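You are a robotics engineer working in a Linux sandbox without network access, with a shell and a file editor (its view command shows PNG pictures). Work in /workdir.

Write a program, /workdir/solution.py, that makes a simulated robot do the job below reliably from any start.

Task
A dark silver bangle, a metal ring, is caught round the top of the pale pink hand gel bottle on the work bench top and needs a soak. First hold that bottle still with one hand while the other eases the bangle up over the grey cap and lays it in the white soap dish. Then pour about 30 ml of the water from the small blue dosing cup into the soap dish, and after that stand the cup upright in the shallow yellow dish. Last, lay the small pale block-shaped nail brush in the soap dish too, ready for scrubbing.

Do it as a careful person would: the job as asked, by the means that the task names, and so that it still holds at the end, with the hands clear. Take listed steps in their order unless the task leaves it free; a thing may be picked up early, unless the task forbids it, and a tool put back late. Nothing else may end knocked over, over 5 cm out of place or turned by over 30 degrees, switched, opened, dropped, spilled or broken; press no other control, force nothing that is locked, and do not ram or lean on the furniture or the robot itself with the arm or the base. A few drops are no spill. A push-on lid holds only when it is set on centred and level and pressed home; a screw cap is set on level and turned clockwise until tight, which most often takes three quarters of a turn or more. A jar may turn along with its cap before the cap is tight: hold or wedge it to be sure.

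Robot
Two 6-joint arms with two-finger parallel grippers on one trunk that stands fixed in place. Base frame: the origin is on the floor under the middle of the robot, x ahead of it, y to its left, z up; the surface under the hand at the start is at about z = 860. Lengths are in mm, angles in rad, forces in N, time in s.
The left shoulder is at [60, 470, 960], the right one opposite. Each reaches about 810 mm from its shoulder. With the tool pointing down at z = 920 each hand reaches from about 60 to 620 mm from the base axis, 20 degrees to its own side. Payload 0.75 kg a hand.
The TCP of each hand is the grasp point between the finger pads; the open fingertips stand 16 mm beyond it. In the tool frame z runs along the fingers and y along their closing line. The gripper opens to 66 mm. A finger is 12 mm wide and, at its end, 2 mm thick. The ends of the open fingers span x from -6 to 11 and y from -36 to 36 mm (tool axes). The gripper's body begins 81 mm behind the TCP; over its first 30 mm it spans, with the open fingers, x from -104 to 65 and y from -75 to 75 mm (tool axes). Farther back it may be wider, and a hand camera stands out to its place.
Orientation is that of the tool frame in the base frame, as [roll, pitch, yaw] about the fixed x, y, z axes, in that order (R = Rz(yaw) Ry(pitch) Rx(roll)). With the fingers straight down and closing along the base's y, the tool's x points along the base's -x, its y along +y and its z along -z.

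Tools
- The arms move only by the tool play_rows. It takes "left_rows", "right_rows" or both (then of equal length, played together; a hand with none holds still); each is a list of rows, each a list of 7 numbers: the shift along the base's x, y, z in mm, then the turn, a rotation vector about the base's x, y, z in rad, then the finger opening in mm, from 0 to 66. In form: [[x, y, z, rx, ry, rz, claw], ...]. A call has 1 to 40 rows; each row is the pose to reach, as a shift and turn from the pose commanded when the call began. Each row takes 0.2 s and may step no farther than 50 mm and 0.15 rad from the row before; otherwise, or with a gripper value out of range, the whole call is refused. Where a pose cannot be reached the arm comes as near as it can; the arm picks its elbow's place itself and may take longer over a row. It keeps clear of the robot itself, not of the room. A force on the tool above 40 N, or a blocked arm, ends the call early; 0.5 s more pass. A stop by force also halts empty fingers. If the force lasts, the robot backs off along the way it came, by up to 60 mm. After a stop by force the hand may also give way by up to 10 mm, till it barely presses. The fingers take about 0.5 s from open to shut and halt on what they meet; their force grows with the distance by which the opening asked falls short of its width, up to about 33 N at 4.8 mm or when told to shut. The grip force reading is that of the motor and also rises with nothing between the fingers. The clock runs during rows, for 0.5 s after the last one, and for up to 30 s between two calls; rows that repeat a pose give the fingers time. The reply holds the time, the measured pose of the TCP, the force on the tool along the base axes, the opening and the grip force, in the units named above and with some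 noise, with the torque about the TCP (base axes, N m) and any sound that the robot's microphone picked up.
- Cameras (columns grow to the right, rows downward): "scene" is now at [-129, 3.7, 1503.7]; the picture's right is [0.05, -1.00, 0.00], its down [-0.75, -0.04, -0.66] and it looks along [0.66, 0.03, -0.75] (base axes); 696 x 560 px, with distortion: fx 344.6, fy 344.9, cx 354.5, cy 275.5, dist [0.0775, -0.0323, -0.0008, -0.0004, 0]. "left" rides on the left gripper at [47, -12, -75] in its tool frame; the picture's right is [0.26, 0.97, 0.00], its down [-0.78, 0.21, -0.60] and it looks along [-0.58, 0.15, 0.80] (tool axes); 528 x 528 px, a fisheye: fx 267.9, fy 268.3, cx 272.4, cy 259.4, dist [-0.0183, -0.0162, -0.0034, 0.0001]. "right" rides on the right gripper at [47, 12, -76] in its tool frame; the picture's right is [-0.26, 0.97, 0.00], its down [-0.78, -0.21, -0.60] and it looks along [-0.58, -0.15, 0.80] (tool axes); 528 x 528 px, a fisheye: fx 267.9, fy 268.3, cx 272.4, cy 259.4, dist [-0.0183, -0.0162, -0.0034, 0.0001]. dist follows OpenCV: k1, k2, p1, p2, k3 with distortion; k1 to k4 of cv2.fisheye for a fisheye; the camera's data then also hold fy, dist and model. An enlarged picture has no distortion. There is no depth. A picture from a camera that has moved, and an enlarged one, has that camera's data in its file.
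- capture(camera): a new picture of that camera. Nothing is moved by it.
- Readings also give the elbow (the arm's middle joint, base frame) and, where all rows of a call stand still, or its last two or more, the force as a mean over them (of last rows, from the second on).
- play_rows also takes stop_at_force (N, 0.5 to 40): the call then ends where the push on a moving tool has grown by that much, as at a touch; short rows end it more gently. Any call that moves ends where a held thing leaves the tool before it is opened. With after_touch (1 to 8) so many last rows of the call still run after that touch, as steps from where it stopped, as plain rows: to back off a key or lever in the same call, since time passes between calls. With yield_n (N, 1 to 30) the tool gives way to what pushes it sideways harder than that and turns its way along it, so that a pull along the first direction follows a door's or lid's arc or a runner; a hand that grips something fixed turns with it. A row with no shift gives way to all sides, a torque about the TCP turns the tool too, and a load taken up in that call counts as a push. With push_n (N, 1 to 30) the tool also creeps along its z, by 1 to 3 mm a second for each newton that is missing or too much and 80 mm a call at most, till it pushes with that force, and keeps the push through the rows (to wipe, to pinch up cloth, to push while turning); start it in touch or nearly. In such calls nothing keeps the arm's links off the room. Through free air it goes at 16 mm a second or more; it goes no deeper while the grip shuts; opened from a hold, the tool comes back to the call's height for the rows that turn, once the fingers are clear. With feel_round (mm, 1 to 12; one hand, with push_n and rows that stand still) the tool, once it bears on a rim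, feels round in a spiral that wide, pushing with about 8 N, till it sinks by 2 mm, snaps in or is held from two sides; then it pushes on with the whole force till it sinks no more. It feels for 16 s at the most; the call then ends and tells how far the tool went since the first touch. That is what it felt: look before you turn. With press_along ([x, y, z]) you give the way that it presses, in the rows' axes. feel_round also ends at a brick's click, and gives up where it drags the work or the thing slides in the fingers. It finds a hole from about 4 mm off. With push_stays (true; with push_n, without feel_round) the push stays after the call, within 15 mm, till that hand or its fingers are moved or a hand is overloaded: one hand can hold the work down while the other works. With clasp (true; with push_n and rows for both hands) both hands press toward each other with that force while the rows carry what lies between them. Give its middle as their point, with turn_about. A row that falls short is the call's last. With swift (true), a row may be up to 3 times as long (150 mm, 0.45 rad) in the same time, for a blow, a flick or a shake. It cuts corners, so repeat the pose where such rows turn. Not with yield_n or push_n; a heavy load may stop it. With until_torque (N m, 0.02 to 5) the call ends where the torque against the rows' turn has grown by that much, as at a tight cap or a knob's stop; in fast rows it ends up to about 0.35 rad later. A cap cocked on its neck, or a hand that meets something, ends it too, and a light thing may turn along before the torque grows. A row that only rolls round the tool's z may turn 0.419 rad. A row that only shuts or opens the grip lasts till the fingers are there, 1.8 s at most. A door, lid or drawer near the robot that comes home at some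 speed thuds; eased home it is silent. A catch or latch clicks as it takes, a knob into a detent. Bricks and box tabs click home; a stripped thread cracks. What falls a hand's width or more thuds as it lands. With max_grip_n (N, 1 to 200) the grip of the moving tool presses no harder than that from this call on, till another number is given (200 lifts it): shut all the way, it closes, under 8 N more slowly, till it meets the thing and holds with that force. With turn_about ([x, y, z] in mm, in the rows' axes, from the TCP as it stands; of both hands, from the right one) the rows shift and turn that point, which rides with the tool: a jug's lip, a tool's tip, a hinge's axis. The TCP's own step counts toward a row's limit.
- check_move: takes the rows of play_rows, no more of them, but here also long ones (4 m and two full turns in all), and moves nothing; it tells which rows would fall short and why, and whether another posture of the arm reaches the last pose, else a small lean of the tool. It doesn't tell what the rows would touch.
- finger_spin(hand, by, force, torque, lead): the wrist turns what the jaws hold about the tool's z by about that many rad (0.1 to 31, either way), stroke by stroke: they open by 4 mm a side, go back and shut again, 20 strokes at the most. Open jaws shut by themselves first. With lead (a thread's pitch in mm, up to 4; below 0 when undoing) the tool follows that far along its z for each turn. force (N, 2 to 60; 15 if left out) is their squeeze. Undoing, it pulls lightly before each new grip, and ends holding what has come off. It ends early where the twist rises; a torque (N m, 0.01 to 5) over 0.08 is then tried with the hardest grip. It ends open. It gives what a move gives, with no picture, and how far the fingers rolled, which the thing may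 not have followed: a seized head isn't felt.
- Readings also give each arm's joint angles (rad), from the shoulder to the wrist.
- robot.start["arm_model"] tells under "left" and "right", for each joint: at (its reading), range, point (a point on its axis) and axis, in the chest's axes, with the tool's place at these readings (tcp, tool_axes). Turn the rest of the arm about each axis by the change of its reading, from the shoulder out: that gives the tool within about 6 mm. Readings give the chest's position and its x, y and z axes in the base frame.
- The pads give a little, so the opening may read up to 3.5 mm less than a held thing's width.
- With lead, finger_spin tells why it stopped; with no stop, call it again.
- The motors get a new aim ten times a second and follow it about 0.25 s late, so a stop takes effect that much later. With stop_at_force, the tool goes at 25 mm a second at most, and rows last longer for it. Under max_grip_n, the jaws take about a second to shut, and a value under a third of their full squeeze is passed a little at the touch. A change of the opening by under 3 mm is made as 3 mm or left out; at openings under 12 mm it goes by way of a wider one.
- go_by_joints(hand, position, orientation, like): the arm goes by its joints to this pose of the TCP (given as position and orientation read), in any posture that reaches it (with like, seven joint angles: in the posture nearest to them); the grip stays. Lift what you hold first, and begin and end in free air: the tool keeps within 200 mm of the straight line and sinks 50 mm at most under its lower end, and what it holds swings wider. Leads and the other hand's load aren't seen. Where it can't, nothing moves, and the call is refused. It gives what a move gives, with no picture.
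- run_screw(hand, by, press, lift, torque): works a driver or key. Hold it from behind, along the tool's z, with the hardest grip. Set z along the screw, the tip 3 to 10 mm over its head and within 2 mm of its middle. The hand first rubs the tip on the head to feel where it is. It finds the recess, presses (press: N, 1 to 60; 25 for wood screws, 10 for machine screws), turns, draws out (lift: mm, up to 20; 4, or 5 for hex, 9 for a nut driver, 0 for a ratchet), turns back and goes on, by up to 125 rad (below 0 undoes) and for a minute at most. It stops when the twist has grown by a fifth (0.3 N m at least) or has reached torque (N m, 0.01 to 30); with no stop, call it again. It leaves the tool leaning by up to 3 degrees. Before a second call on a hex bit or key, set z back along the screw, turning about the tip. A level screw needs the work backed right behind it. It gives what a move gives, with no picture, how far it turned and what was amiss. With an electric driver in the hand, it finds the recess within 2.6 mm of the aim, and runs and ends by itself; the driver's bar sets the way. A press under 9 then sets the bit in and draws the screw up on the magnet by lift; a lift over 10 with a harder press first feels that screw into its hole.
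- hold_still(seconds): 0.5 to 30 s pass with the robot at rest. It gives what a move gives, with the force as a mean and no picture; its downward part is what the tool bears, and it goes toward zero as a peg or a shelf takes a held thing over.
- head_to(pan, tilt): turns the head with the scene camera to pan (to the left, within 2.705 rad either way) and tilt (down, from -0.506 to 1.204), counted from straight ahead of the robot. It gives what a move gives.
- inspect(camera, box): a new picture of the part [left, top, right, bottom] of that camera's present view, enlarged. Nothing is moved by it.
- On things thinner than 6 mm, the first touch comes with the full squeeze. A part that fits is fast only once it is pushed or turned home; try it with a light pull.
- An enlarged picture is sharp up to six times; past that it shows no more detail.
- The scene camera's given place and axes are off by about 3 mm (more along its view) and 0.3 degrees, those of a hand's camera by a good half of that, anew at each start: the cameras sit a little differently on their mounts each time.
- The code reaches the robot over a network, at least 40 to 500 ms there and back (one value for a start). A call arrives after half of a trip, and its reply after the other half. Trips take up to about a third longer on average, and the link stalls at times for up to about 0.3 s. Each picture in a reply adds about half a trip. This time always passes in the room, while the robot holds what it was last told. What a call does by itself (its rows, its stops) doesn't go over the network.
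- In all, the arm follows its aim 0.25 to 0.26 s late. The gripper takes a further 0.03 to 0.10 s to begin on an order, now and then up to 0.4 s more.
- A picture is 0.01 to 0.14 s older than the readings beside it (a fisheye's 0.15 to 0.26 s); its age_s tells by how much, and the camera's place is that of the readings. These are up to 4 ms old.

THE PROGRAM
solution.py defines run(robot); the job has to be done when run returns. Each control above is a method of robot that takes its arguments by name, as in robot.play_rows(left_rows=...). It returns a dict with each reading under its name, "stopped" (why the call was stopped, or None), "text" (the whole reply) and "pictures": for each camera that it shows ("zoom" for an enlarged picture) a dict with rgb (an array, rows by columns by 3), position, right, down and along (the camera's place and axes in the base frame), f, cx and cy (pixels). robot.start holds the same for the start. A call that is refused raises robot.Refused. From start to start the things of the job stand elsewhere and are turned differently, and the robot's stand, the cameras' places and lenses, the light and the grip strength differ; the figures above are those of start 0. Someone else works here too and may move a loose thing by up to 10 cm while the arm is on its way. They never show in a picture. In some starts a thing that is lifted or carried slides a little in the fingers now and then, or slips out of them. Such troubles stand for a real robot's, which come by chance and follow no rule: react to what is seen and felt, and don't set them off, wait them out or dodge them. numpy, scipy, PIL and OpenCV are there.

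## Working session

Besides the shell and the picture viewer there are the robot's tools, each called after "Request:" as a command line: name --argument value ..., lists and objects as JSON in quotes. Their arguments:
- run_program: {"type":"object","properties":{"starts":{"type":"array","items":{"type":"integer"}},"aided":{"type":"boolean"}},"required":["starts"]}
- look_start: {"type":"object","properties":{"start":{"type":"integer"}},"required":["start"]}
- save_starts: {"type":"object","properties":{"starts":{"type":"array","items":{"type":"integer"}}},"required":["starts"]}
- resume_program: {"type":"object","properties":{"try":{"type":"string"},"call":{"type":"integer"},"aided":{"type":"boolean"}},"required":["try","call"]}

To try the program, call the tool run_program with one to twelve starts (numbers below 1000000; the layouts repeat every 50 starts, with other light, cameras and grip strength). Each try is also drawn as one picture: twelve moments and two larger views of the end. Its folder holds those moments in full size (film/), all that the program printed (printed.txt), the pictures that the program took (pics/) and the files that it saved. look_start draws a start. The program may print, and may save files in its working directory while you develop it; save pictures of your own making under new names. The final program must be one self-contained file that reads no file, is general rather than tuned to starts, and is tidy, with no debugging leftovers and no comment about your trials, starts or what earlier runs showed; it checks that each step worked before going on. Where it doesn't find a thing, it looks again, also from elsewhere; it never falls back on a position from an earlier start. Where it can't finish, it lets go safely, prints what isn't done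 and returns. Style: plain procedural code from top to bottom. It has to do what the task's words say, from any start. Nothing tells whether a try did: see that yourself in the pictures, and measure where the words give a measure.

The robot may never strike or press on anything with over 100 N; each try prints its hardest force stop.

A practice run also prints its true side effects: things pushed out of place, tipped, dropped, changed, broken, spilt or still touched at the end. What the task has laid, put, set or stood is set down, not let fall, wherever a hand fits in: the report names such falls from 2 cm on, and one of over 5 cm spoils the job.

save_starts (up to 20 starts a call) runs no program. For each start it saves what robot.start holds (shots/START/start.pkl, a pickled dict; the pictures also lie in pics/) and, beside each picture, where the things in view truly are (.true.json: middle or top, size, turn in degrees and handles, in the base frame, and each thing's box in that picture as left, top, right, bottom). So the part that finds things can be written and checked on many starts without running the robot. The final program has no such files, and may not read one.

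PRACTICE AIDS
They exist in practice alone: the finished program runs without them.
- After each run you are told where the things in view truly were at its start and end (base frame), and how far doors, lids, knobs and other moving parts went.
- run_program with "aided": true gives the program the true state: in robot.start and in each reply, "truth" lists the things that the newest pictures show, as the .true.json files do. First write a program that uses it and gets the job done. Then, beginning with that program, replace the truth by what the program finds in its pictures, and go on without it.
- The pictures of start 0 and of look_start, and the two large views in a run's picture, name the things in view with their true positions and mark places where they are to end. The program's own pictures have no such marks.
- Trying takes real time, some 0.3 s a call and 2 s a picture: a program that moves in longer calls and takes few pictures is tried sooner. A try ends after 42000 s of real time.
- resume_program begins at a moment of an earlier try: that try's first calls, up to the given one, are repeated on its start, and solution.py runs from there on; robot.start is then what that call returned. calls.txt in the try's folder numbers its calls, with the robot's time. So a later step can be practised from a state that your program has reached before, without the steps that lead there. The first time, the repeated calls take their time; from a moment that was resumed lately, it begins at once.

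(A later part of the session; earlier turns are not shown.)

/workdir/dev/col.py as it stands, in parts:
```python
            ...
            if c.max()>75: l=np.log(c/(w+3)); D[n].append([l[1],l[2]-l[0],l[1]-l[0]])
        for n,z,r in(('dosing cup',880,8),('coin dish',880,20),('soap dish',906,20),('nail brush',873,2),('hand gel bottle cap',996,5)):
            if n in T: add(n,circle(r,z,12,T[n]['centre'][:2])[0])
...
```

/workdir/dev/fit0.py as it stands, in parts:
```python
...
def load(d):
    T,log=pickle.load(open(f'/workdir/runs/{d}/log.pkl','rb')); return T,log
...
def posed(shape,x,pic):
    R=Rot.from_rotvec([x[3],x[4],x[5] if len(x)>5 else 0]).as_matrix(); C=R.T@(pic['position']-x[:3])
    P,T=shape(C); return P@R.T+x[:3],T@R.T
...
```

View /workdir/view/a.png

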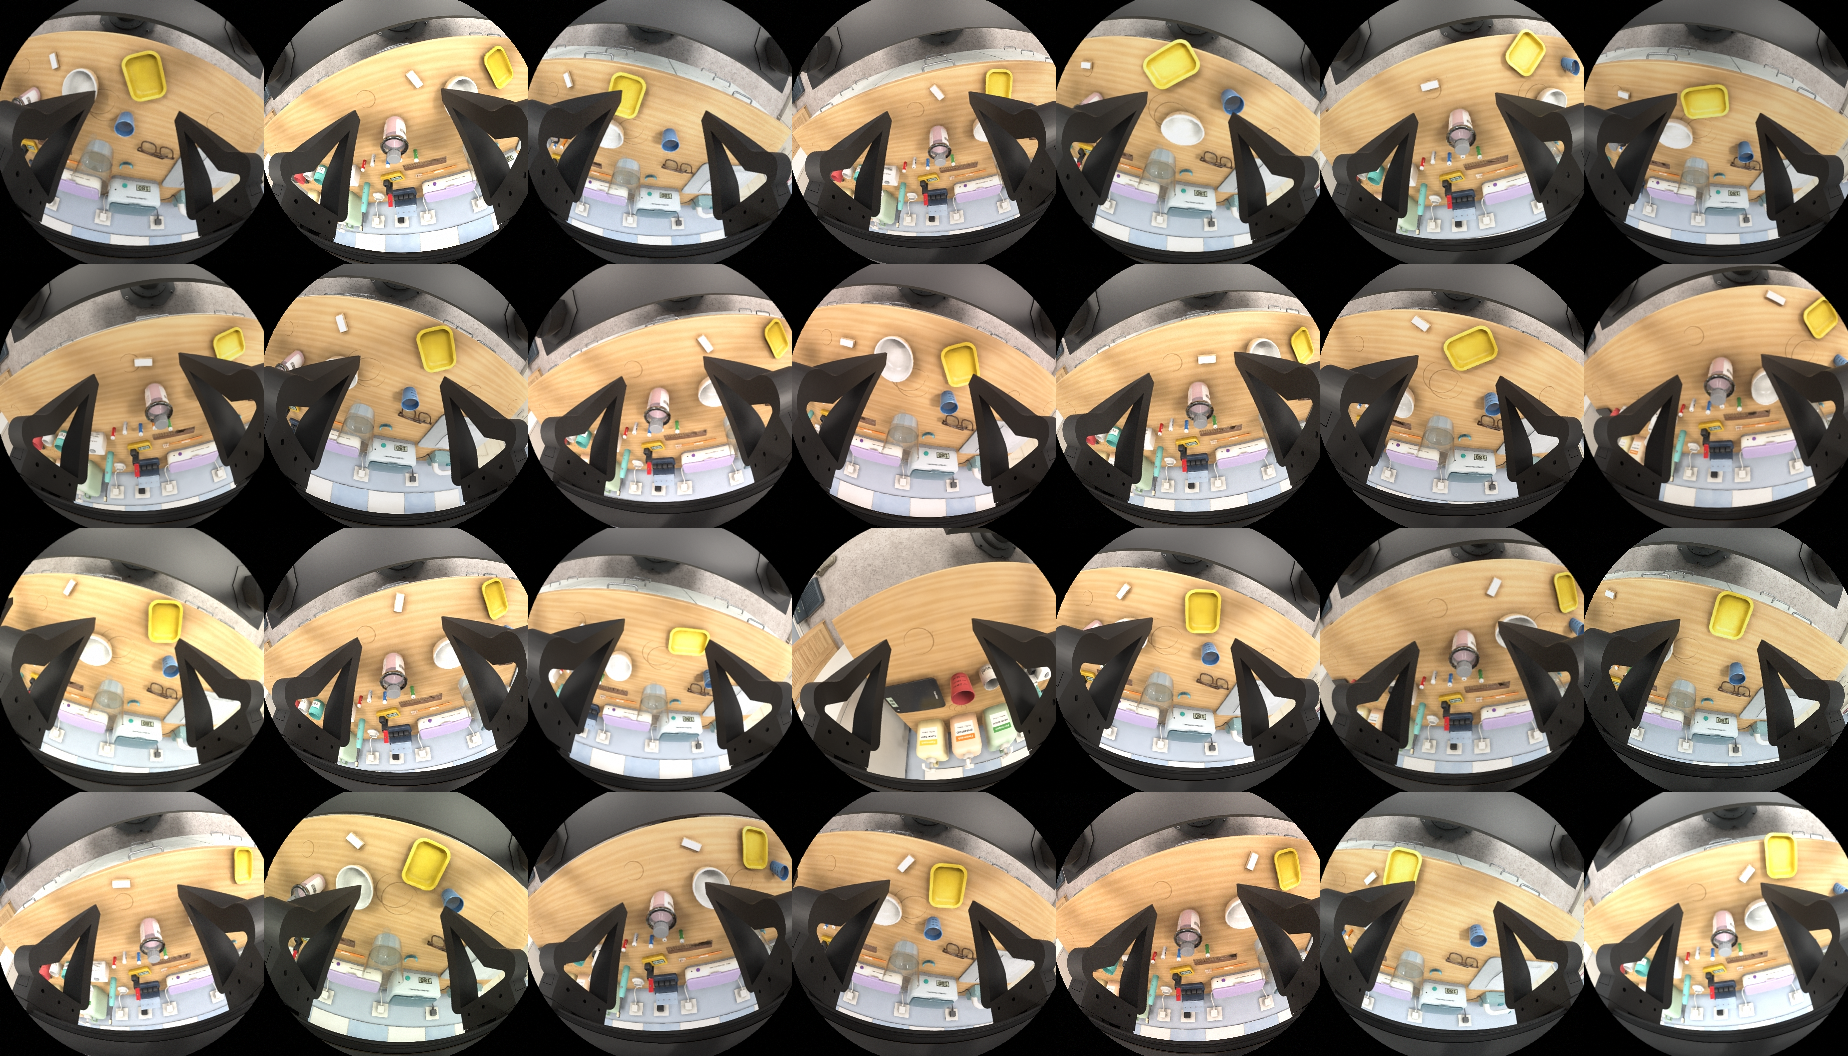

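```bash
mkdir -p /workdir/src; cd /workdir/src; cat > a_geom.py <<'E'
"""Take a bangle off a bottle, lay it in a soap dish, pour water on it and add a nail brush.

Lengths are in mm and angles in rad. A pose is a 4 x 4 matrix in the base frame; the pose of a
thing is that of the middle of its foot, the bangle's that of its centre.
"""
import itertools

import cv2
import numpy as np
from scipy.spatial.transform import Rotation

BENCH = 860.0
BENCH_AREA = (150, 660, -460, 520)
UP = np.array([0.0, 0.0, 1.0])

BOTTLE_RADIUS, BOTTLE_HEIGHT, CAP_RADIUS = 29.1, 136.0, 15.3
RING_RADIUS, RING_TUBE, RING_SEAT = 29.6, 4.5, 95.5
CUP_HEIGHT, CUP_FLOOR, CUP_WALL = 54.8, 2.8, 2.0
CUP_FOOT_RADIUS, CUP_RIM_RADIUS = 21.4, 25.7
SOAP_AXES, SOAP_WALL, SOAP_HEIGHT, SOAP_FLOOR = (57.5, 45.0), 3.5, 46.5, 5.0
YELLOW_HEIGHT, YELLOW_FLOOR = 20.0, 3.0
BRUSH_HEIGHT = 13.0
TIP = np.array([2.4, 0.0, 16.0])
OPEN = 66.0


class Unfinished(Exception):
    """A step that cannot be done."""


# ---------------------------------------------------------------- geometry

def unit(v):
    v = np.asarray(v, float)
    return v / (np.linalg.norm(v, axis=-1, keepdims=True) + 1e-12)


def turned(vector):
    return Rotation.from_rotvec(vector).as_matrix()


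def turn_of(matrix):
    return Rotation.from_matrix(matrix[:3, :3]).as_rotvec()


def pose_of(place, turn=np.eye(3)):
    pose = np.eye(4)
    pose[:3, :3], pose[:3, 3] = turn, place
    return pose


def shifted(pose, shift):
    return pose_of(pose[:3, 3] + shift, pose[:3, :3])


def turned_about(pivot, vector):
    turn = turned(vector)
    return pose_of(pivot - turn @ pivot, turn)


def inverse(pose):
    return np.linalg.inv(pose)


def carried(pose, points):
    return np.asarray(points, float) @ pose[:3, :3].T + pose[:3, 3]


def heading(angle):
    return np.array([np.cos(angle), np.sin(angle), 0.0])


def bearing(vector):
    return np.arctan2(vector[1], vector[0])


def tilt_of(pose):
    return np.arccos(np.clip(pose[2, 2], -1, 1))


def gap(a, b):
    return np.linalg.norm(a[:3, 3] - b[:3, 3])


def tool_turn(azimuth, lean, roll=0.0):
    """Fingers leaning from straight down toward an azimuth; at roll 0 the camera is beneath."""
    return turned(azimuth * UP) @ turned([0, np.pi - lean, 0]) @ turned(roll * UP)


def oval(a, b, z, count=48):
    angle = np.linspace(0, 2 * np.pi, count, endpoint=False)
    return np.stack([a * np.cos(angle), b * np.sin(angle), np.full(count, float(z))], 1)


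def circle(radius, z, count=48):
    return oval(radius, radius, z, count)


def rounded_box(length, width, corner, z):
    points = circle(corner, z, 32) @ turned(np.pi / 32 * UP)
    return points + np.sign(points) * [length / 2 - corner, width / 2 - corner, 0]


def cup_radius(z):
    return CUP_FOOT_RADIUS + (CUP_RIM_RADIUS - CUP_FOOT_RADIUS) * z / CUP_HEIGHT


def finger_corners(side, width, back):
    """The corners of a finger's cross-section that far behind its tip, in the tool frame."""
    inner, outer = width / 2 + 0.099 * back, width / 2 + 2.1 + 0.435 * back
    return np.array([[x, side * y, TIP[2] - back]
                     for x in (-2.5 - 0.358 * back, 7.4 + 0.2 * back) for y in (inner, outer)])


E
cat > b_see.py <<'E'
# ---------------------------------------------------------------- pictures

def view_of(picture):
    """A picture with its camera's pose and, for each pixel, how well it has each colour."""
    view = dict(picture)
    axes = Rotation.from_matrix(np.stack([picture[k] for k in ("right", "down", "along")], 1))
    view["pose"] = pose_of(picture["position"], axes.as_matrix())
    view["smooth"] = cv2.GaussianBlur(picture["rgb"].astype(np.float32), (0, 0), 0.8)
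    red, green, blue = cv2.split(np.log(view["smooth"] + 6))
    warm, gold = red - green, green - blue
    wood = (abs(warm - 0.2) < 0.17) & (abs(gold - 0.39) < 0.17) & (green > 4.3)
    if wood.mean() > 0.05:
        warm = warm + np.clip(0.2 - np.median(warm[wood]), -0.1, 0.1)
        gold = gold + np.clip(0.38 - np.median(gold[wood]), -0.1, 0.1)
    light = green - (np.median(green[wood]) if wood.mean() > 0.05 else 5.2)
    lit = ramp(light, -1.0, -0.7)
    pale = ramp(gold, 0.28, 0.16) * ramp(warm + gold, -0.27, -0.15) * lit
    neutral = pale * ramp(warm, 0.17, 0.1)
    view["colour"] = {
        "blue": ramp(warm + gold, -0.08, -0.28) * ramp(light, -1.6, -1.2),
        "yellow": ramp(gold, 0.52, 0.7) * ramp(warm, 0.32, 0.22) * lit,
        "pale": pale,
        "pink": ramp(gold, 0.17, 0.08) * ramp(warm, 0.07, 0.15) * lit,
        "grey": neutral,
        "white": neutral * ramp(light, -0.35, -0.1),
        "dark": ramp(light, -0.45, -0.85),
    }
    view["black"] = (light < -0.85) & (warm + gold > -0.2)
    view["hidden"] = np.zeros(wood.shape, np.uint8)
    return view


def ramp(values, zero, one):
    return np.clip((values - zero) / (one - zero), 0, 1).astype(np.float32)


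def project(view, points):
    x, y, z = ((np.atleast_2d(points) - view["pose"][:3, 3]) @ view["pose"][:3, :3]).T
    k = view.get("dist")
    if view.get("model") == "fisheye":
        radius = np.hypot(x, y) + 1e-9
        angle = np.minimum(np.arctan2(radius, z), 1.45)
        scale = angle * np.polyval([k[3], k[2], k[1], k[0], 1], angle ** 2) / radius
        x, y = x * scale, y * scale
    else:
        x, y = x / np.maximum(z, 1), y / np.maximum(z, 1)
        if k is not None:
            r2 = np.minimum(x * x + y * y, 2.5)
            scale = np.polyval([k[4], k[1], k[0], 1], r2)
            x, y = (x * scale + 2 * k[2] * x * y + k[3] * (r2 + 2 * x * x),
                    y * scale + 2 * k[3] * x * y + k[2] * (r2 + 2 * y * y))
    return np.stack([view["f"] * x + view["cx"], view.get("fy", view["f"]) * y + view["cy"]], 1)


def sampled(image, pixels, outside=0):
    pixels = np.clip(pixels, -9999, 9999).astype(np.float32)
    return cv2.remap(image, pixels[..., 0], pixels[..., 1], cv2.INTER_LINEAR,
                     borderValue=(outside,) * 3)


def hide(view, points):
    """Leave out the part of a view that a convex solid covers."""
    pixels = np.clip(project(view, points), -9999, 9999).astype(np.int32)
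    cv2.fillConvexPoly(view["hidden"], cv2.convexHull(pixels), 1)


# ---------------------------------------------------------------- finding things by colour

def patch(points, hole=None):
    """A flat convex patch, with or without a hole, as height and polygons."""
    return points[0, 2], [points[:, :2]] + ([] if hole is None else [hole[:, :2]])


PATCHES = {
    "bottle": [("grey", 0.3, patch(circle(12, BOTTLE_HEIGHT))),
               ("grey", -0.2, patch(circle(29, BOTTLE_HEIGHT), circle(22, 0))),
               ("pale", 0.4, patch(circle(24, 40))),
               ("pale", -0.3, patch(circle(56, 30), circle(46, 0))),
               ("pink", 0.4, patch(circle(27, 25))),
               ("pink", 0.3, patch(circle(20, 70)))],
    "cup": [("blue", 0.6, patch(circle(25, CUP_HEIGHT), circle(17, 0))),
            ("blue", 0.5, patch(circle(19, 20))),
            ("blue", -1.0, patch(circle(56, 30), circle(44, 0)))],
    "soap dish": [("white", 1.0, patch(oval(55, 43, SOAP_HEIGHT), oval(36, 26, 0))),
                  ("white", -1.0, patch(oval(70, 58, SOAP_HEIGHT), oval(60, 48, 0)))],
    "yellow dish": [("yellow", 1.0, patch(rounded_box(118, 88, 26, YELLOW_HEIGHT),
                                          rounded_box(90, 60, 15, 0))),
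                    ("yellow", -1.0, patch(rounded_box(144, 114, 36, YELLOW_HEIGHT),
                                           rounded_box(124, 94, 28, 0)))],
    "brush": [("white", 1.0, patch(rounded_box(42, 16, 1, BRUSH_HEIGHT))),
              ("pale", -1.5, patch(rounded_box(66, 40, 8, BRUSH_HEIGHT),
                                   rounded_box(52, 26, 3, 0)))],
    "bangle": [("dark", 1.3, patch(circle(33, 0), circle(27, 0))),
               ("dark", -0.6, patch(circle(22, 0), circle(14, 0))),
               ("dark", -0.9, patch(circle(46, 0), circle(39, 0)))],
}
OBLONG = ("soap dish", "yellow dish", "brush")


def candidates(view, name, area, level=BENCH, cell=2.0):
    """The places in an area that look most like the thing, as (likeness, pose), best first."""
    margin = 76
    xs = np.arange(area[0] - margin, area[1] + margin, cell)
    ys = np.arange(area[2] - margin, area[3] + margin, cell)
    grid = np.stack([*np.meshgrid(xs, ys), np.full((len(ys), len(xs)), level)], -1)
    layers = [sampled(view["colour"][colour],
                      project(view, grid.reshape(-1, 3) + z * UP).reshape(len(ys), len(xs), 2))
              for colour, _, (z, _) in PATCHES[name]]
    yaws = np.radians(np.arange(0, 180, 10) if name in OBLONG else [0])
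    half = int(margin / cell)
    scores = np.zeros((len(yaws), len(ys), len(xs)), np.float32)
    for score, yaw in zip(scores, yaws):
        for layer, (_, weight, (_, polygons)) in zip(layers, PATCHES[name]):
            kernel = np.zeros((2 * half + 1, 2 * half + 1), np.float32)
            corners = [(p @ turned(yaw * UP)[:2, :2].T / cell + half) * 16 for p in polygons]
            cv2.fillPoly(kernel, [c.astype(np.int32) for c in corners], 1.0, shift=4)
            score += weight * cv2.filter2D(layer, -1, kernel / kernel.sum())
    best = np.pad(scores.max(0)[half:-half, half:-half], half, constant_values=-1)
    found = []
    for _ in range(3):
        row, column = np.unravel_index(best.argmax(), best.shape)
        yaw = yaws[scores[:, row, column].argmax()]
        found.append((float(best[row, column]), pose_of(grid[row, column], turned(yaw * UP))))
        cv2.circle(best, (int(column), int(row)), int(30 / cell), -1, -1)
    return found


# ---------------------------------------------------------------- outlines
# An outline is a list of (points, tangents, colour). The colour, where one is named, lies on
# the side to the right of the tangent as the picture shows it.

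def hull_outline(points, eye, colour, count=60):
    axis = unit(points.mean(0) - eye)
    across = unit(np.cross(axis, [0.31, 0.53, 0.79]))
    flat = (points - eye) @ np.stack([across, np.cross(axis, across)], 1)
    flat *= 1000 / np.maximum((points - eye) @ axis, 1)[:, None]
    order = cv2.convexHull(flat.astype(np.float32), returnPoints=False).ravel()
    order = np.r_[order, order[0]]
    run = np.r_[0, np.cumsum(np.linalg.norm(np.diff(flat[order], axis=0), axis=1))]
    at = (np.arange(count) + 0.5) / count * run[-1]
    edge = np.searchsorted(run, at) - 1
    start, end = points[order[edge]], points[order[edge + 1]]
    share = (at - run[edge]) / (run[edge + 1] - run[edge])
    return start + share[:, None] * (end - start), unit(end - start), colour


def line_outline(start, end, colour, count):
    share = np.linspace(0.1, 0.9, count)[:, None]
    return start + share * (end - start), np.tile(unit(end - start), (count, 1)), colour


def part(curve, keep):
    return curve[0][keep], curve[1][keep], curve[2]


def ring_outline(eye):
    centres = circle(RING_RADIUS, 0, 56)
    along = unit(np.cross(UP, centres))
    toward = eye - centres
    toward -= along * np.sum(toward * along, 1, keepdims=True)
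    sine = np.minimum(RING_TUBE / np.linalg.norm(toward, axis=1, keepdims=True), 0.9)
    aside = np.cross(along, unit(toward)) * np.sqrt(1 - sine ** 2)
    return [(centres + RING_TUBE * (unit(toward) * sine + side * aside), -side * along, "dark")
            for side in (1, -1)]


def outline(name, eye):
    """The edges that a thing shows to an eye, in the thing's own frame."""
    if name == "bangle":
        return ring_outline(eye)
    if name == "bottle":
        cap = np.vstack([circle(CAP_RADIUS, 120.5), circle(CAP_RADIUS, BOTTLE_HEIGHT - 0.3)])
        body = hull_outline(np.vstack([circle(BOTTLE_RADIUS, 4), circle(BOTTLE_RADIUS, 80)]),
                            eye, None, 70)
        return [hull_outline(cap, eye, None, 50), part(body, abs(body[0][:, 2] - 42) < 37)]
    if name == "cup":
        rim = circle(CUP_RIM_RADIUS, CUP_HEIGHT)
        solid = np.vstack([rim, circle(cup_radius(3), 3), circle(CUP_FOOT_RADIUS - 2, 0.3)])
        curves = [hull_outline(solid, eye, "blue", 90)]
        if eye[2] > CUP_HEIGHT + 10:
            curves.append(hull_outline(circle(CUP_RIM_RADIUS - CUP_WALL, CUP_HEIGHT), eye, None))
        return curves
    if name == "soap dish":
        outer = hull_outline(oval(*SOAP_AXES, SOAP_HEIGHT), eye, "grey", 100)
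        inner = hull_outline(oval(*np.subtract(SOAP_AXES, SOAP_WALL), SOAP_HEIGHT), eye, None, 80)
        outward = [np.sum(unit(np.cross(c[1], -UP))[:, :2] * unit(eye - c[0])[:, :2], 1)
                   for c in (outer, inner)]
        return [part(outer, outward[0] < 0.12), part(inner, outward[1] > 0.12)]
    if name == "yellow dish":
        solid = np.vstack([rounded_box(119.5, 89.5, 26, z) for z in (17.5, YELLOW_HEIGHT)])
        return [hull_outline(solid, eye, "yellow", 100)]
    if name == "brush":
        solid = np.vstack([rounded_box(44, 18, 0.3, z) for z in (10.5, BRUSH_HEIGHT)])
        return [hull_outline(solid, eye, "grey", 70)]
    curves = []
    for side in (-1, 1):
        tip, middle, root = (finger_corners(side, OPEN, back) for back in (0, 25, 45))
        for start, end, count in ((root[0], tip[0], 20), (tip[0], tip[2], 10),
                                  (tip[3], middle[3], 14)):
            curves.append(line_outline(*(start, end)[::-side], "dark", count))
    return curves


# ---------------------------------------------------------------- aligning outlines with edges

def edges_near(view, points, tangents, colour, reach, by_colour):
    """For outline points: the distance in mm to the edge beside each, the change of that
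    distance with a shift of the point, the edge's strength and whether the point is in sight."""
    pixels = project(view, points)
    along = unit(project(view, points + 0.1 * tangents) - pixels)
    normal = np.stack([along[:, 1], -along[:, 0]], 1)
    slope = np.stack([np.sum((project(view, points + step) - pixels) * normal, 1)
                      for step in 0.1 * np.eye(3)], 1) / 0.1
    scale = np.linalg.norm(slope, axis=1) + 1e-9
    reach = float(np.clip(reach * np.median(scale), 1.5, 60))
    offsets = np.arange(-np.ceil(reach) - 3, np.ceil(reach) + 3.1, 0.5)
    lines = pixels[:, None] + normal[:, None] * offsets[None, :, None]
    shade = sampled(view["smooth"], lines)
    strength = np.zeros(lines.shape[:2])
    strength[:, 1:-1] = np.linalg.norm(shade[:, 2:] - shade[:, :-2], axis=2)
    strength = strength / (strength + 6)
    if colour:
        share = sampled(view["colour"][colour], lines)
        fall = np.zeros_like(strength)
        fall[:, 5:-5] = np.clip(share[:, :-10] - share[:, 10:], 0, 1)
        strength *= cv2.blur(fall, (3, 1)) if by_colour else 0.5 + 0.5 * (fall.max(1)[:, None])
    rows = np.arange(len(points))
    peak = (strength[:, 1:-1] >= strength[:, :-2]) & (strength[:, 1:-1] >= strength[:, 2:])
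    nearness = np.exp(-0.5 * (offsets / reach) ** 2) * (abs(offsets) <= reach)
    merit = strength[:, 1:-1] * peak * nearness[1:-1]
    best = merit.argmax(1) + 1
    before, top, after = (strength[rows, best + k] for k in (-1, 0, 1))
    offset = offsets[best] + 0.25 * np.clip((after - before) / (2 * top - before - after + 1e-9),
                                            -1, 1)
    beside = lines[:, abs(offsets) <= 3]
    blocked = view["hidden"] if colour == "dark" else view["hidden"] | view["black"]
    in_sight = sampled(blocked, beside, 1).max(1) == 0
    weight = top * (merit.max(1) > 0) * in_sight
    return offset / scale, slope / scale[:, None], weight, in_sight, 1 / scale


def align(views, things, pivot, spread, reach):
    """The rigid motion that lays the outlines of things, given as (name, pose), on the edges
    in the views. spread tells how far it is likely to shift along and turn about the base axes
    at the pivot. Also returns the share of the outline that is matched and that is in sight."""
    spread = np.maximum(spread, 1e-5)
    state, motion = np.zeros(6), np.eye(4)
    steps = 9
    for step, radius in enumerate(np.geomspace(reach, 0.7, steps)):
        found = []
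        for view, (name, pose) in itertools.product(views, things):
            pose = motion @ pose
            for points, tangents, colour in outline(name, carried(inverse(pose),
                                                                  view["pose"][:3, 3])):
                if len(points):
                    points = carried(pose, points)
                    found.append((points, *edges_near(view, points, tangents @ pose[:3, :3].T,
                                                      colour, radius, radius > 1.2)))
        points, miss, slope, weight, in_sight, pixel = map(np.concatenate, zip(*found))
        jacobian = np.hstack([slope, np.cross(points - pivot - state[:3], slope)])
        noise = np.maximum(0.25 * radius, np.maximum(0.25, 0.5 * pixel))
        change = np.zeros(6)
        for _ in range(4):
            left = (miss - jacobian @ change) / noise
            trust = weight ** 2 / (1 + left ** 2) / noise ** 2 * (radius > 1.2 and 2 or 0.5)
            change = np.linalg.solve((jacobian.T * trust) @ jacobian + np.diag(spread ** -2.0),
                                     jacobian.T @ (trust * miss) - state / spread ** 2)
        state += change
        motion = shifted(turned_about(pivot, state[3:]), state[:3])
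    matched = (weight > 0.25) & (abs(miss - jacobian @ change) < np.maximum(0.5, 0.8 * pixel))
    return motion, matched.sum() / max(in_sight.sum(), 1), in_sight.mean()


E
cd ../dev; cat > lib.py <<'E'
import glob, pickle, json, sys, time
for f in sorted(glob.glob('/workdir/src/[a-y]_*.py')): exec(compile(open(f).read(),f,'exec'),globals())
np.set_printoptions(suppress=True,linewidth=200,precision=2)
NAMES={'bottle':'hand gel bottle','cup':'dosing cup','soap dish':'soap dish','yellow dish':'coin dish','brush':'nail brush','bangle':'silver bangle'}
def truth_poses(things):
    T={t['name']:t for t in things if 'centre' in t}; o={}
    for n,m in NAMES.items():
        if m in T:
            c=T[m]['centre']; o[n]=pose_of([c[0],c[1],c[2]+0.5 if n=='bangle' else T[m]['foot_top_z'][0]],turned(np.radians(T[m]['yaw'])*UP))
    return o
def shot(i):
    s=pickle.load(open(f'/workdir/shots/{i}/start.pkl','rb'))
    th=[t for c in('scene','left','right') for t in json.load(open(f'/workdir/shots/{i}/pics/000_{c}.true.json'))['things']]
    return s,truth_poses(th),th
def overlay(view,things,scale=1,crop=None):
    im=view['rgb'][:,:,::-1].copy(); im[view['hidden']>0]=im[view['hidden']>0]//2+np.uint8([0,40,0])
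    im=cv2.resize(im,None,fx=scale,fy=scale,interpolation=cv2.INTER_CUBIC)
    for n,pose in things:
        for P,T,c in outline(n,carried(inverse(pose),view['pose'][:3,3])):
            for u,v in (project(view,carried(pose,P)) if len(P) else []):
                if abs(u)<5000 and abs(v)<5000: cv2.circle(im,(int(((u+.5)*scale-.5)*16),int(((v+.5)*scale-.5)*16)),18,(0,0,255) if c else (0,200,0),-1,cv2.LINE_AA,4)
    return im
def tile(ims,cols,W,out='/workdir/view/a.png'):
    ims=[cv2.resize(i,(W,int(i.shape[0]*W/i.shape[1])),interpolation=cv2.INTER_AREA) for i in ims]; H=max(i.shape[0] for i in ims)
    ims=[np.pad(i,((0,H-i.shape[0]),(0,0),(0,0))) for i in ims]
    while len(ims)%cols: ims.append(0*ims[0])
    cv2.imwrite(out,np.vstack([np.hstack(ims[r:r+cols]) for r in range(0,len(ims),cols)]))
def pz(r): return list(r['pictures'].values())[0]
E
cat > t1.py <<'E'
from lib import *
# polarity check + scene fits
for d in ('006_start0','006_start4'):
    T,log=pickle.load(open(f'../runs/{d}/log.pkl','rb')); L={l[0]:l for l in log}; TP=truth_poses(T.values())
    v=view_of(pz(L['scene'][1])); ims=[]
    for n in ('bottle','cup','soap dish','yellow dish','brush'):
        t=time.time(); c=candidates(v,n,BENCH_AREA)
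        z=view_of(pz(L[NAMES[n]][1])); p=c[0][1]
        th=[(n,p)]+([('bangle',shifted(p,RING_SEAT*UP))] if n=='bottle' else [])
        M,s,vis=align([z],th,p[:3,3],[5,5,0,0,0,.2*(n in OBLONG)],6)
        q=M@p
        print(n,[round(x[0],2) for x in c],p[:2,3]-TP[n][:2,3],q[:2,3]-TP[n][:2,3],round((np.degrees(bearing(q[:3,0])-bearing(TP[n][:3,0]))+90)%180-90,1),round(s,2),round(vis,2),round(time.time()-t,2))
        ims.append(overlay(z,[(a,M@b) for a,b in th]))
tile(ims,3,600)
E
python3 t1.py
```

```text
bottle [0.93, 0.83, 0.55] [-4.  0.] [0.87 0.3 ] 90.0 0.86 0.98 0.15
cup [0.92, 0.56, 0.47] [ 0. -1.] [ 1.09 -2.36] 3.0 0.86 1.0 0.08
soap dish [0.87, 0.6, 0.51] [-1. -1.] [ 0.96 -0.44] -1.6 0.78 1.0 0.25
yellow dish [0.84, 0.37, 0.34] [ 1. -4.] [ 1.43 -2.87] -0.6 0.72 1.0 0.23
brush [0.96, 0.66, 0.46] [1. 0.] [ 1.39 -0.32] -0.3 0.99 1.0 0.23
bottle [0.92, 0.85, 0.62] [2. 0.] [5.16 0.69] 90.0 0.85 0.98 0.1
cup [0.92, 0.56, 0.5] [3. 1.] [ 2.46 -0.53] -66.0 0.89 0.99 0.06
soap dish [0.72, 0.6, 0.48] [6. 0.] [4.57 0.15] 1.0 0.79 1.0 0.24
yellow dish [0.85, 0.35, 0.34] [ 1. -3.] [ 1.8  -2.16] 0.6 0.73 1.0 0.24
brush [0.96, 0.65, 0.47] [5. 1.] [ 3.58 -0.36] 0.3 1.0 1.0 0.24
```

View /workdir/view/a.png

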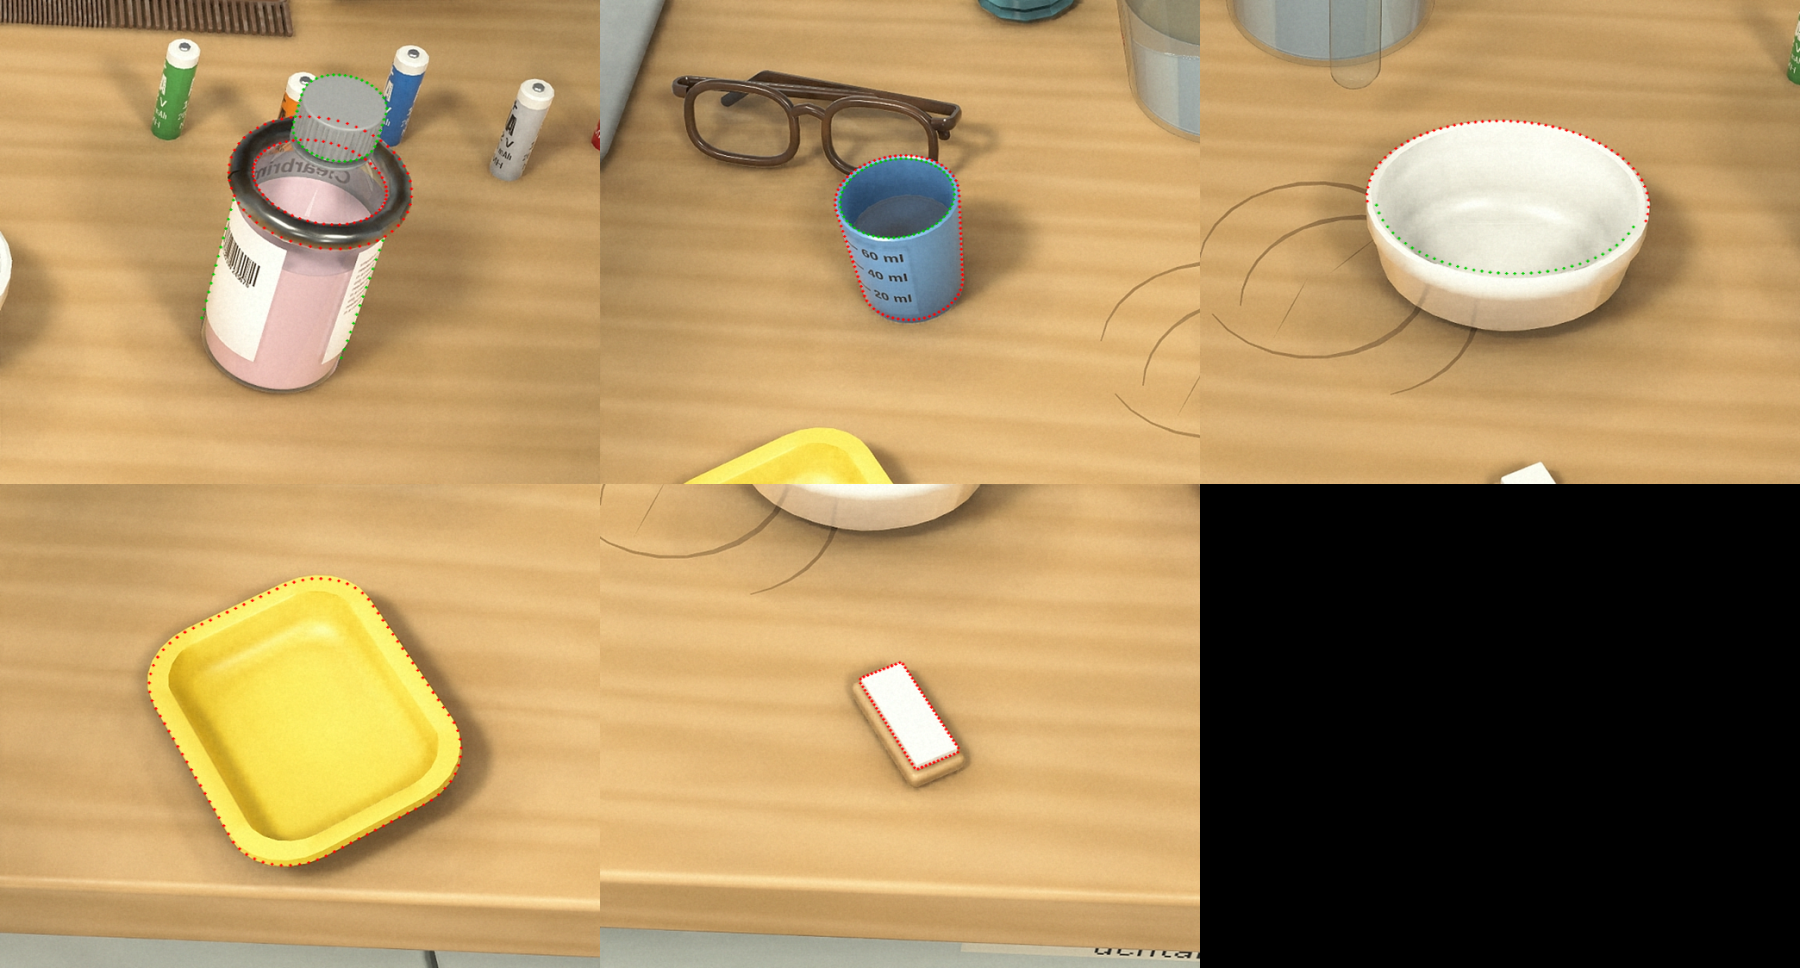

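```bash
cd /workdir; cat > dev/explore3.py <<'E'
import pickle
def read_pose(r,h): return pose_of(r[h+'_position'],Rotation.from_euler('xyz',r[h+'_orientation']).as_matrix())
def run(robot):
    st=robot.start; aim={h:read_pose(st,h) for h in('left','right')}; log=[]; last=[st]
    T={t['name']:t for t in st['truth'] if 'centre' in t}
    def go(h,pose,claw=66,step=35):
        d=pose[:3,3]-aim[h][:3,3]; rv=turn_of(pose[:3,:3]@aim[h][:3,:3].T)
        n=int(max(1,np.ceil(np.linalg.norm(d)/step),np.ceil(np.linalg.norm(rv)/0.12)))
        r=robot.play_rows(**{h+'_rows':[[*map(float,d*k/n),*map(float,rv*k/n),claw] for k in range(1,n+1)]})
        aim[h]=pose; last[0]=r
        if r['stopped']: print('STOP',r['stopped'])
        return r
    def note(tag,h,want):
        r=last[0]; p=read_pose(r,h)
        print(tag,h,'lag',(p[:3,3]-aim[h][:3,3]).round(1),'err',(p[:3,3]-want[:3,3]).round(1),np.degrees(turn_of(p[:3,:3]@want[:3,:3].T)).round(1),r[h+'_joint angles'],r[h+'_contact_force'])
    def settle(tag,h,want,n=3):
        go(h,want); note(tag,h,want)
        for k in range(n):
            p=read_pose(last[0],h)
            go(h,pose_of(aim[h][:3,3]+want[:3,3]-p[:3,3],want[:3,:3]@p[:3,:3].T@aim[h][:3,:3])); note('   ',h,want)
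    def snap(tag,h):
        log.append((tag,h,last[0],robot.capture(camera=h)))
    for h,s in(('left',1),('right',-1)):
        go(h,pose_of([300,s*480,1150],tool_turn(0,0)))
    robot.head_to(pan=0.05,tilt=0.85)
    r=robot.capture(camera='scene'); sc=view_of(r['pictures']['scene']); log.append(('scene',None,last[0],r))
    T.update({t['name']:t for t in r['truth'] if 'centre' in t})
    for n in ['hand gel bottle','soap dish','dosing cup','coin dish','nail brush']:
        u,v=project(sc,T[n]['centre'])[0]
        log.append((n,None,last[0],robot.inspect(camera='scene',box=[int(u-50),int(v-40),int(u+50),int(v+40)])))
    b,c,s,y=[np.array([*T[n]['centre'][:2],BENCH]) for n in('hand gel bottle','dosing cup','soap dish','coin dish')]
    L=np.array([60,470,0]); Rr=np.array([60,-470,0])
    R=tool_turn(np.radians(72),np.radians(64)); g=pose_of(b+55*UP,R)
    go('right',shifted(g,-70*R[:,2]+170*UP)); go('right',shifted(g,-70*R[:,2]+100*UP)); snap('bview','right')
    settle('bpre','right',shifted(g,-60*R[:,2])); snap('bpre','right')
    az=bearing(b-L)+0.15; R=tool_turn(az,np.radians(58),-np.pi/2); g=pose_of(b+95*UP-30*heading(az)-11*R[:,2],R)
    go('left',shifted(g,-60*R[:,2]+120*UP)); go('left',shifted(g,-70*R[:,2]+40*UP)); snap('rview','left')
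    settle('rpre','left',shifted(g,-25*R[:,2])); snap('rpre','left')
    go('left',shifted(g,-70*R[:,2]+60*UP))
    az=bearing(s-L); R=tool_turn(az,np.radians(33),-np.pi/2)
    settle('lay','left',pose_of(s+90*UP-40*heading(az),R),1); snap('lay','left')
    go('left',pose_of(s+200*UP-80*heading(az),R))
    az=bearing(c-L)-0.3; R=tool_turn(az,np.radians(48)); g=pose_of(c+40*UP,R)
    go('left',shifted(g,-50*R[:,2]+150*UP)); go('left',shifted(g,-50*R[:,2]+60*UP)); snap('cview','left')
    settle('cpre','left',shifted(g,-50*R[:,2]),2); snap('cpre','left')
    go('left',shifted(g,-50*R[:,2]+100*UP))
    az=bearing(s-L)+0.3
    for roll in(0,0.9,1.6):
        go('left',pose_of(s+120*UP,tool_turn(az,np.radians(52),roll))); note('pour','left',aim['left']); snap('pour','left')
    pickle.dump((st,T,log),open('log.pkl','wb'))
E
cat src/a_geom.py src/b_see.py dev/explore3.py > solution.py
```

```text
(no output)
```

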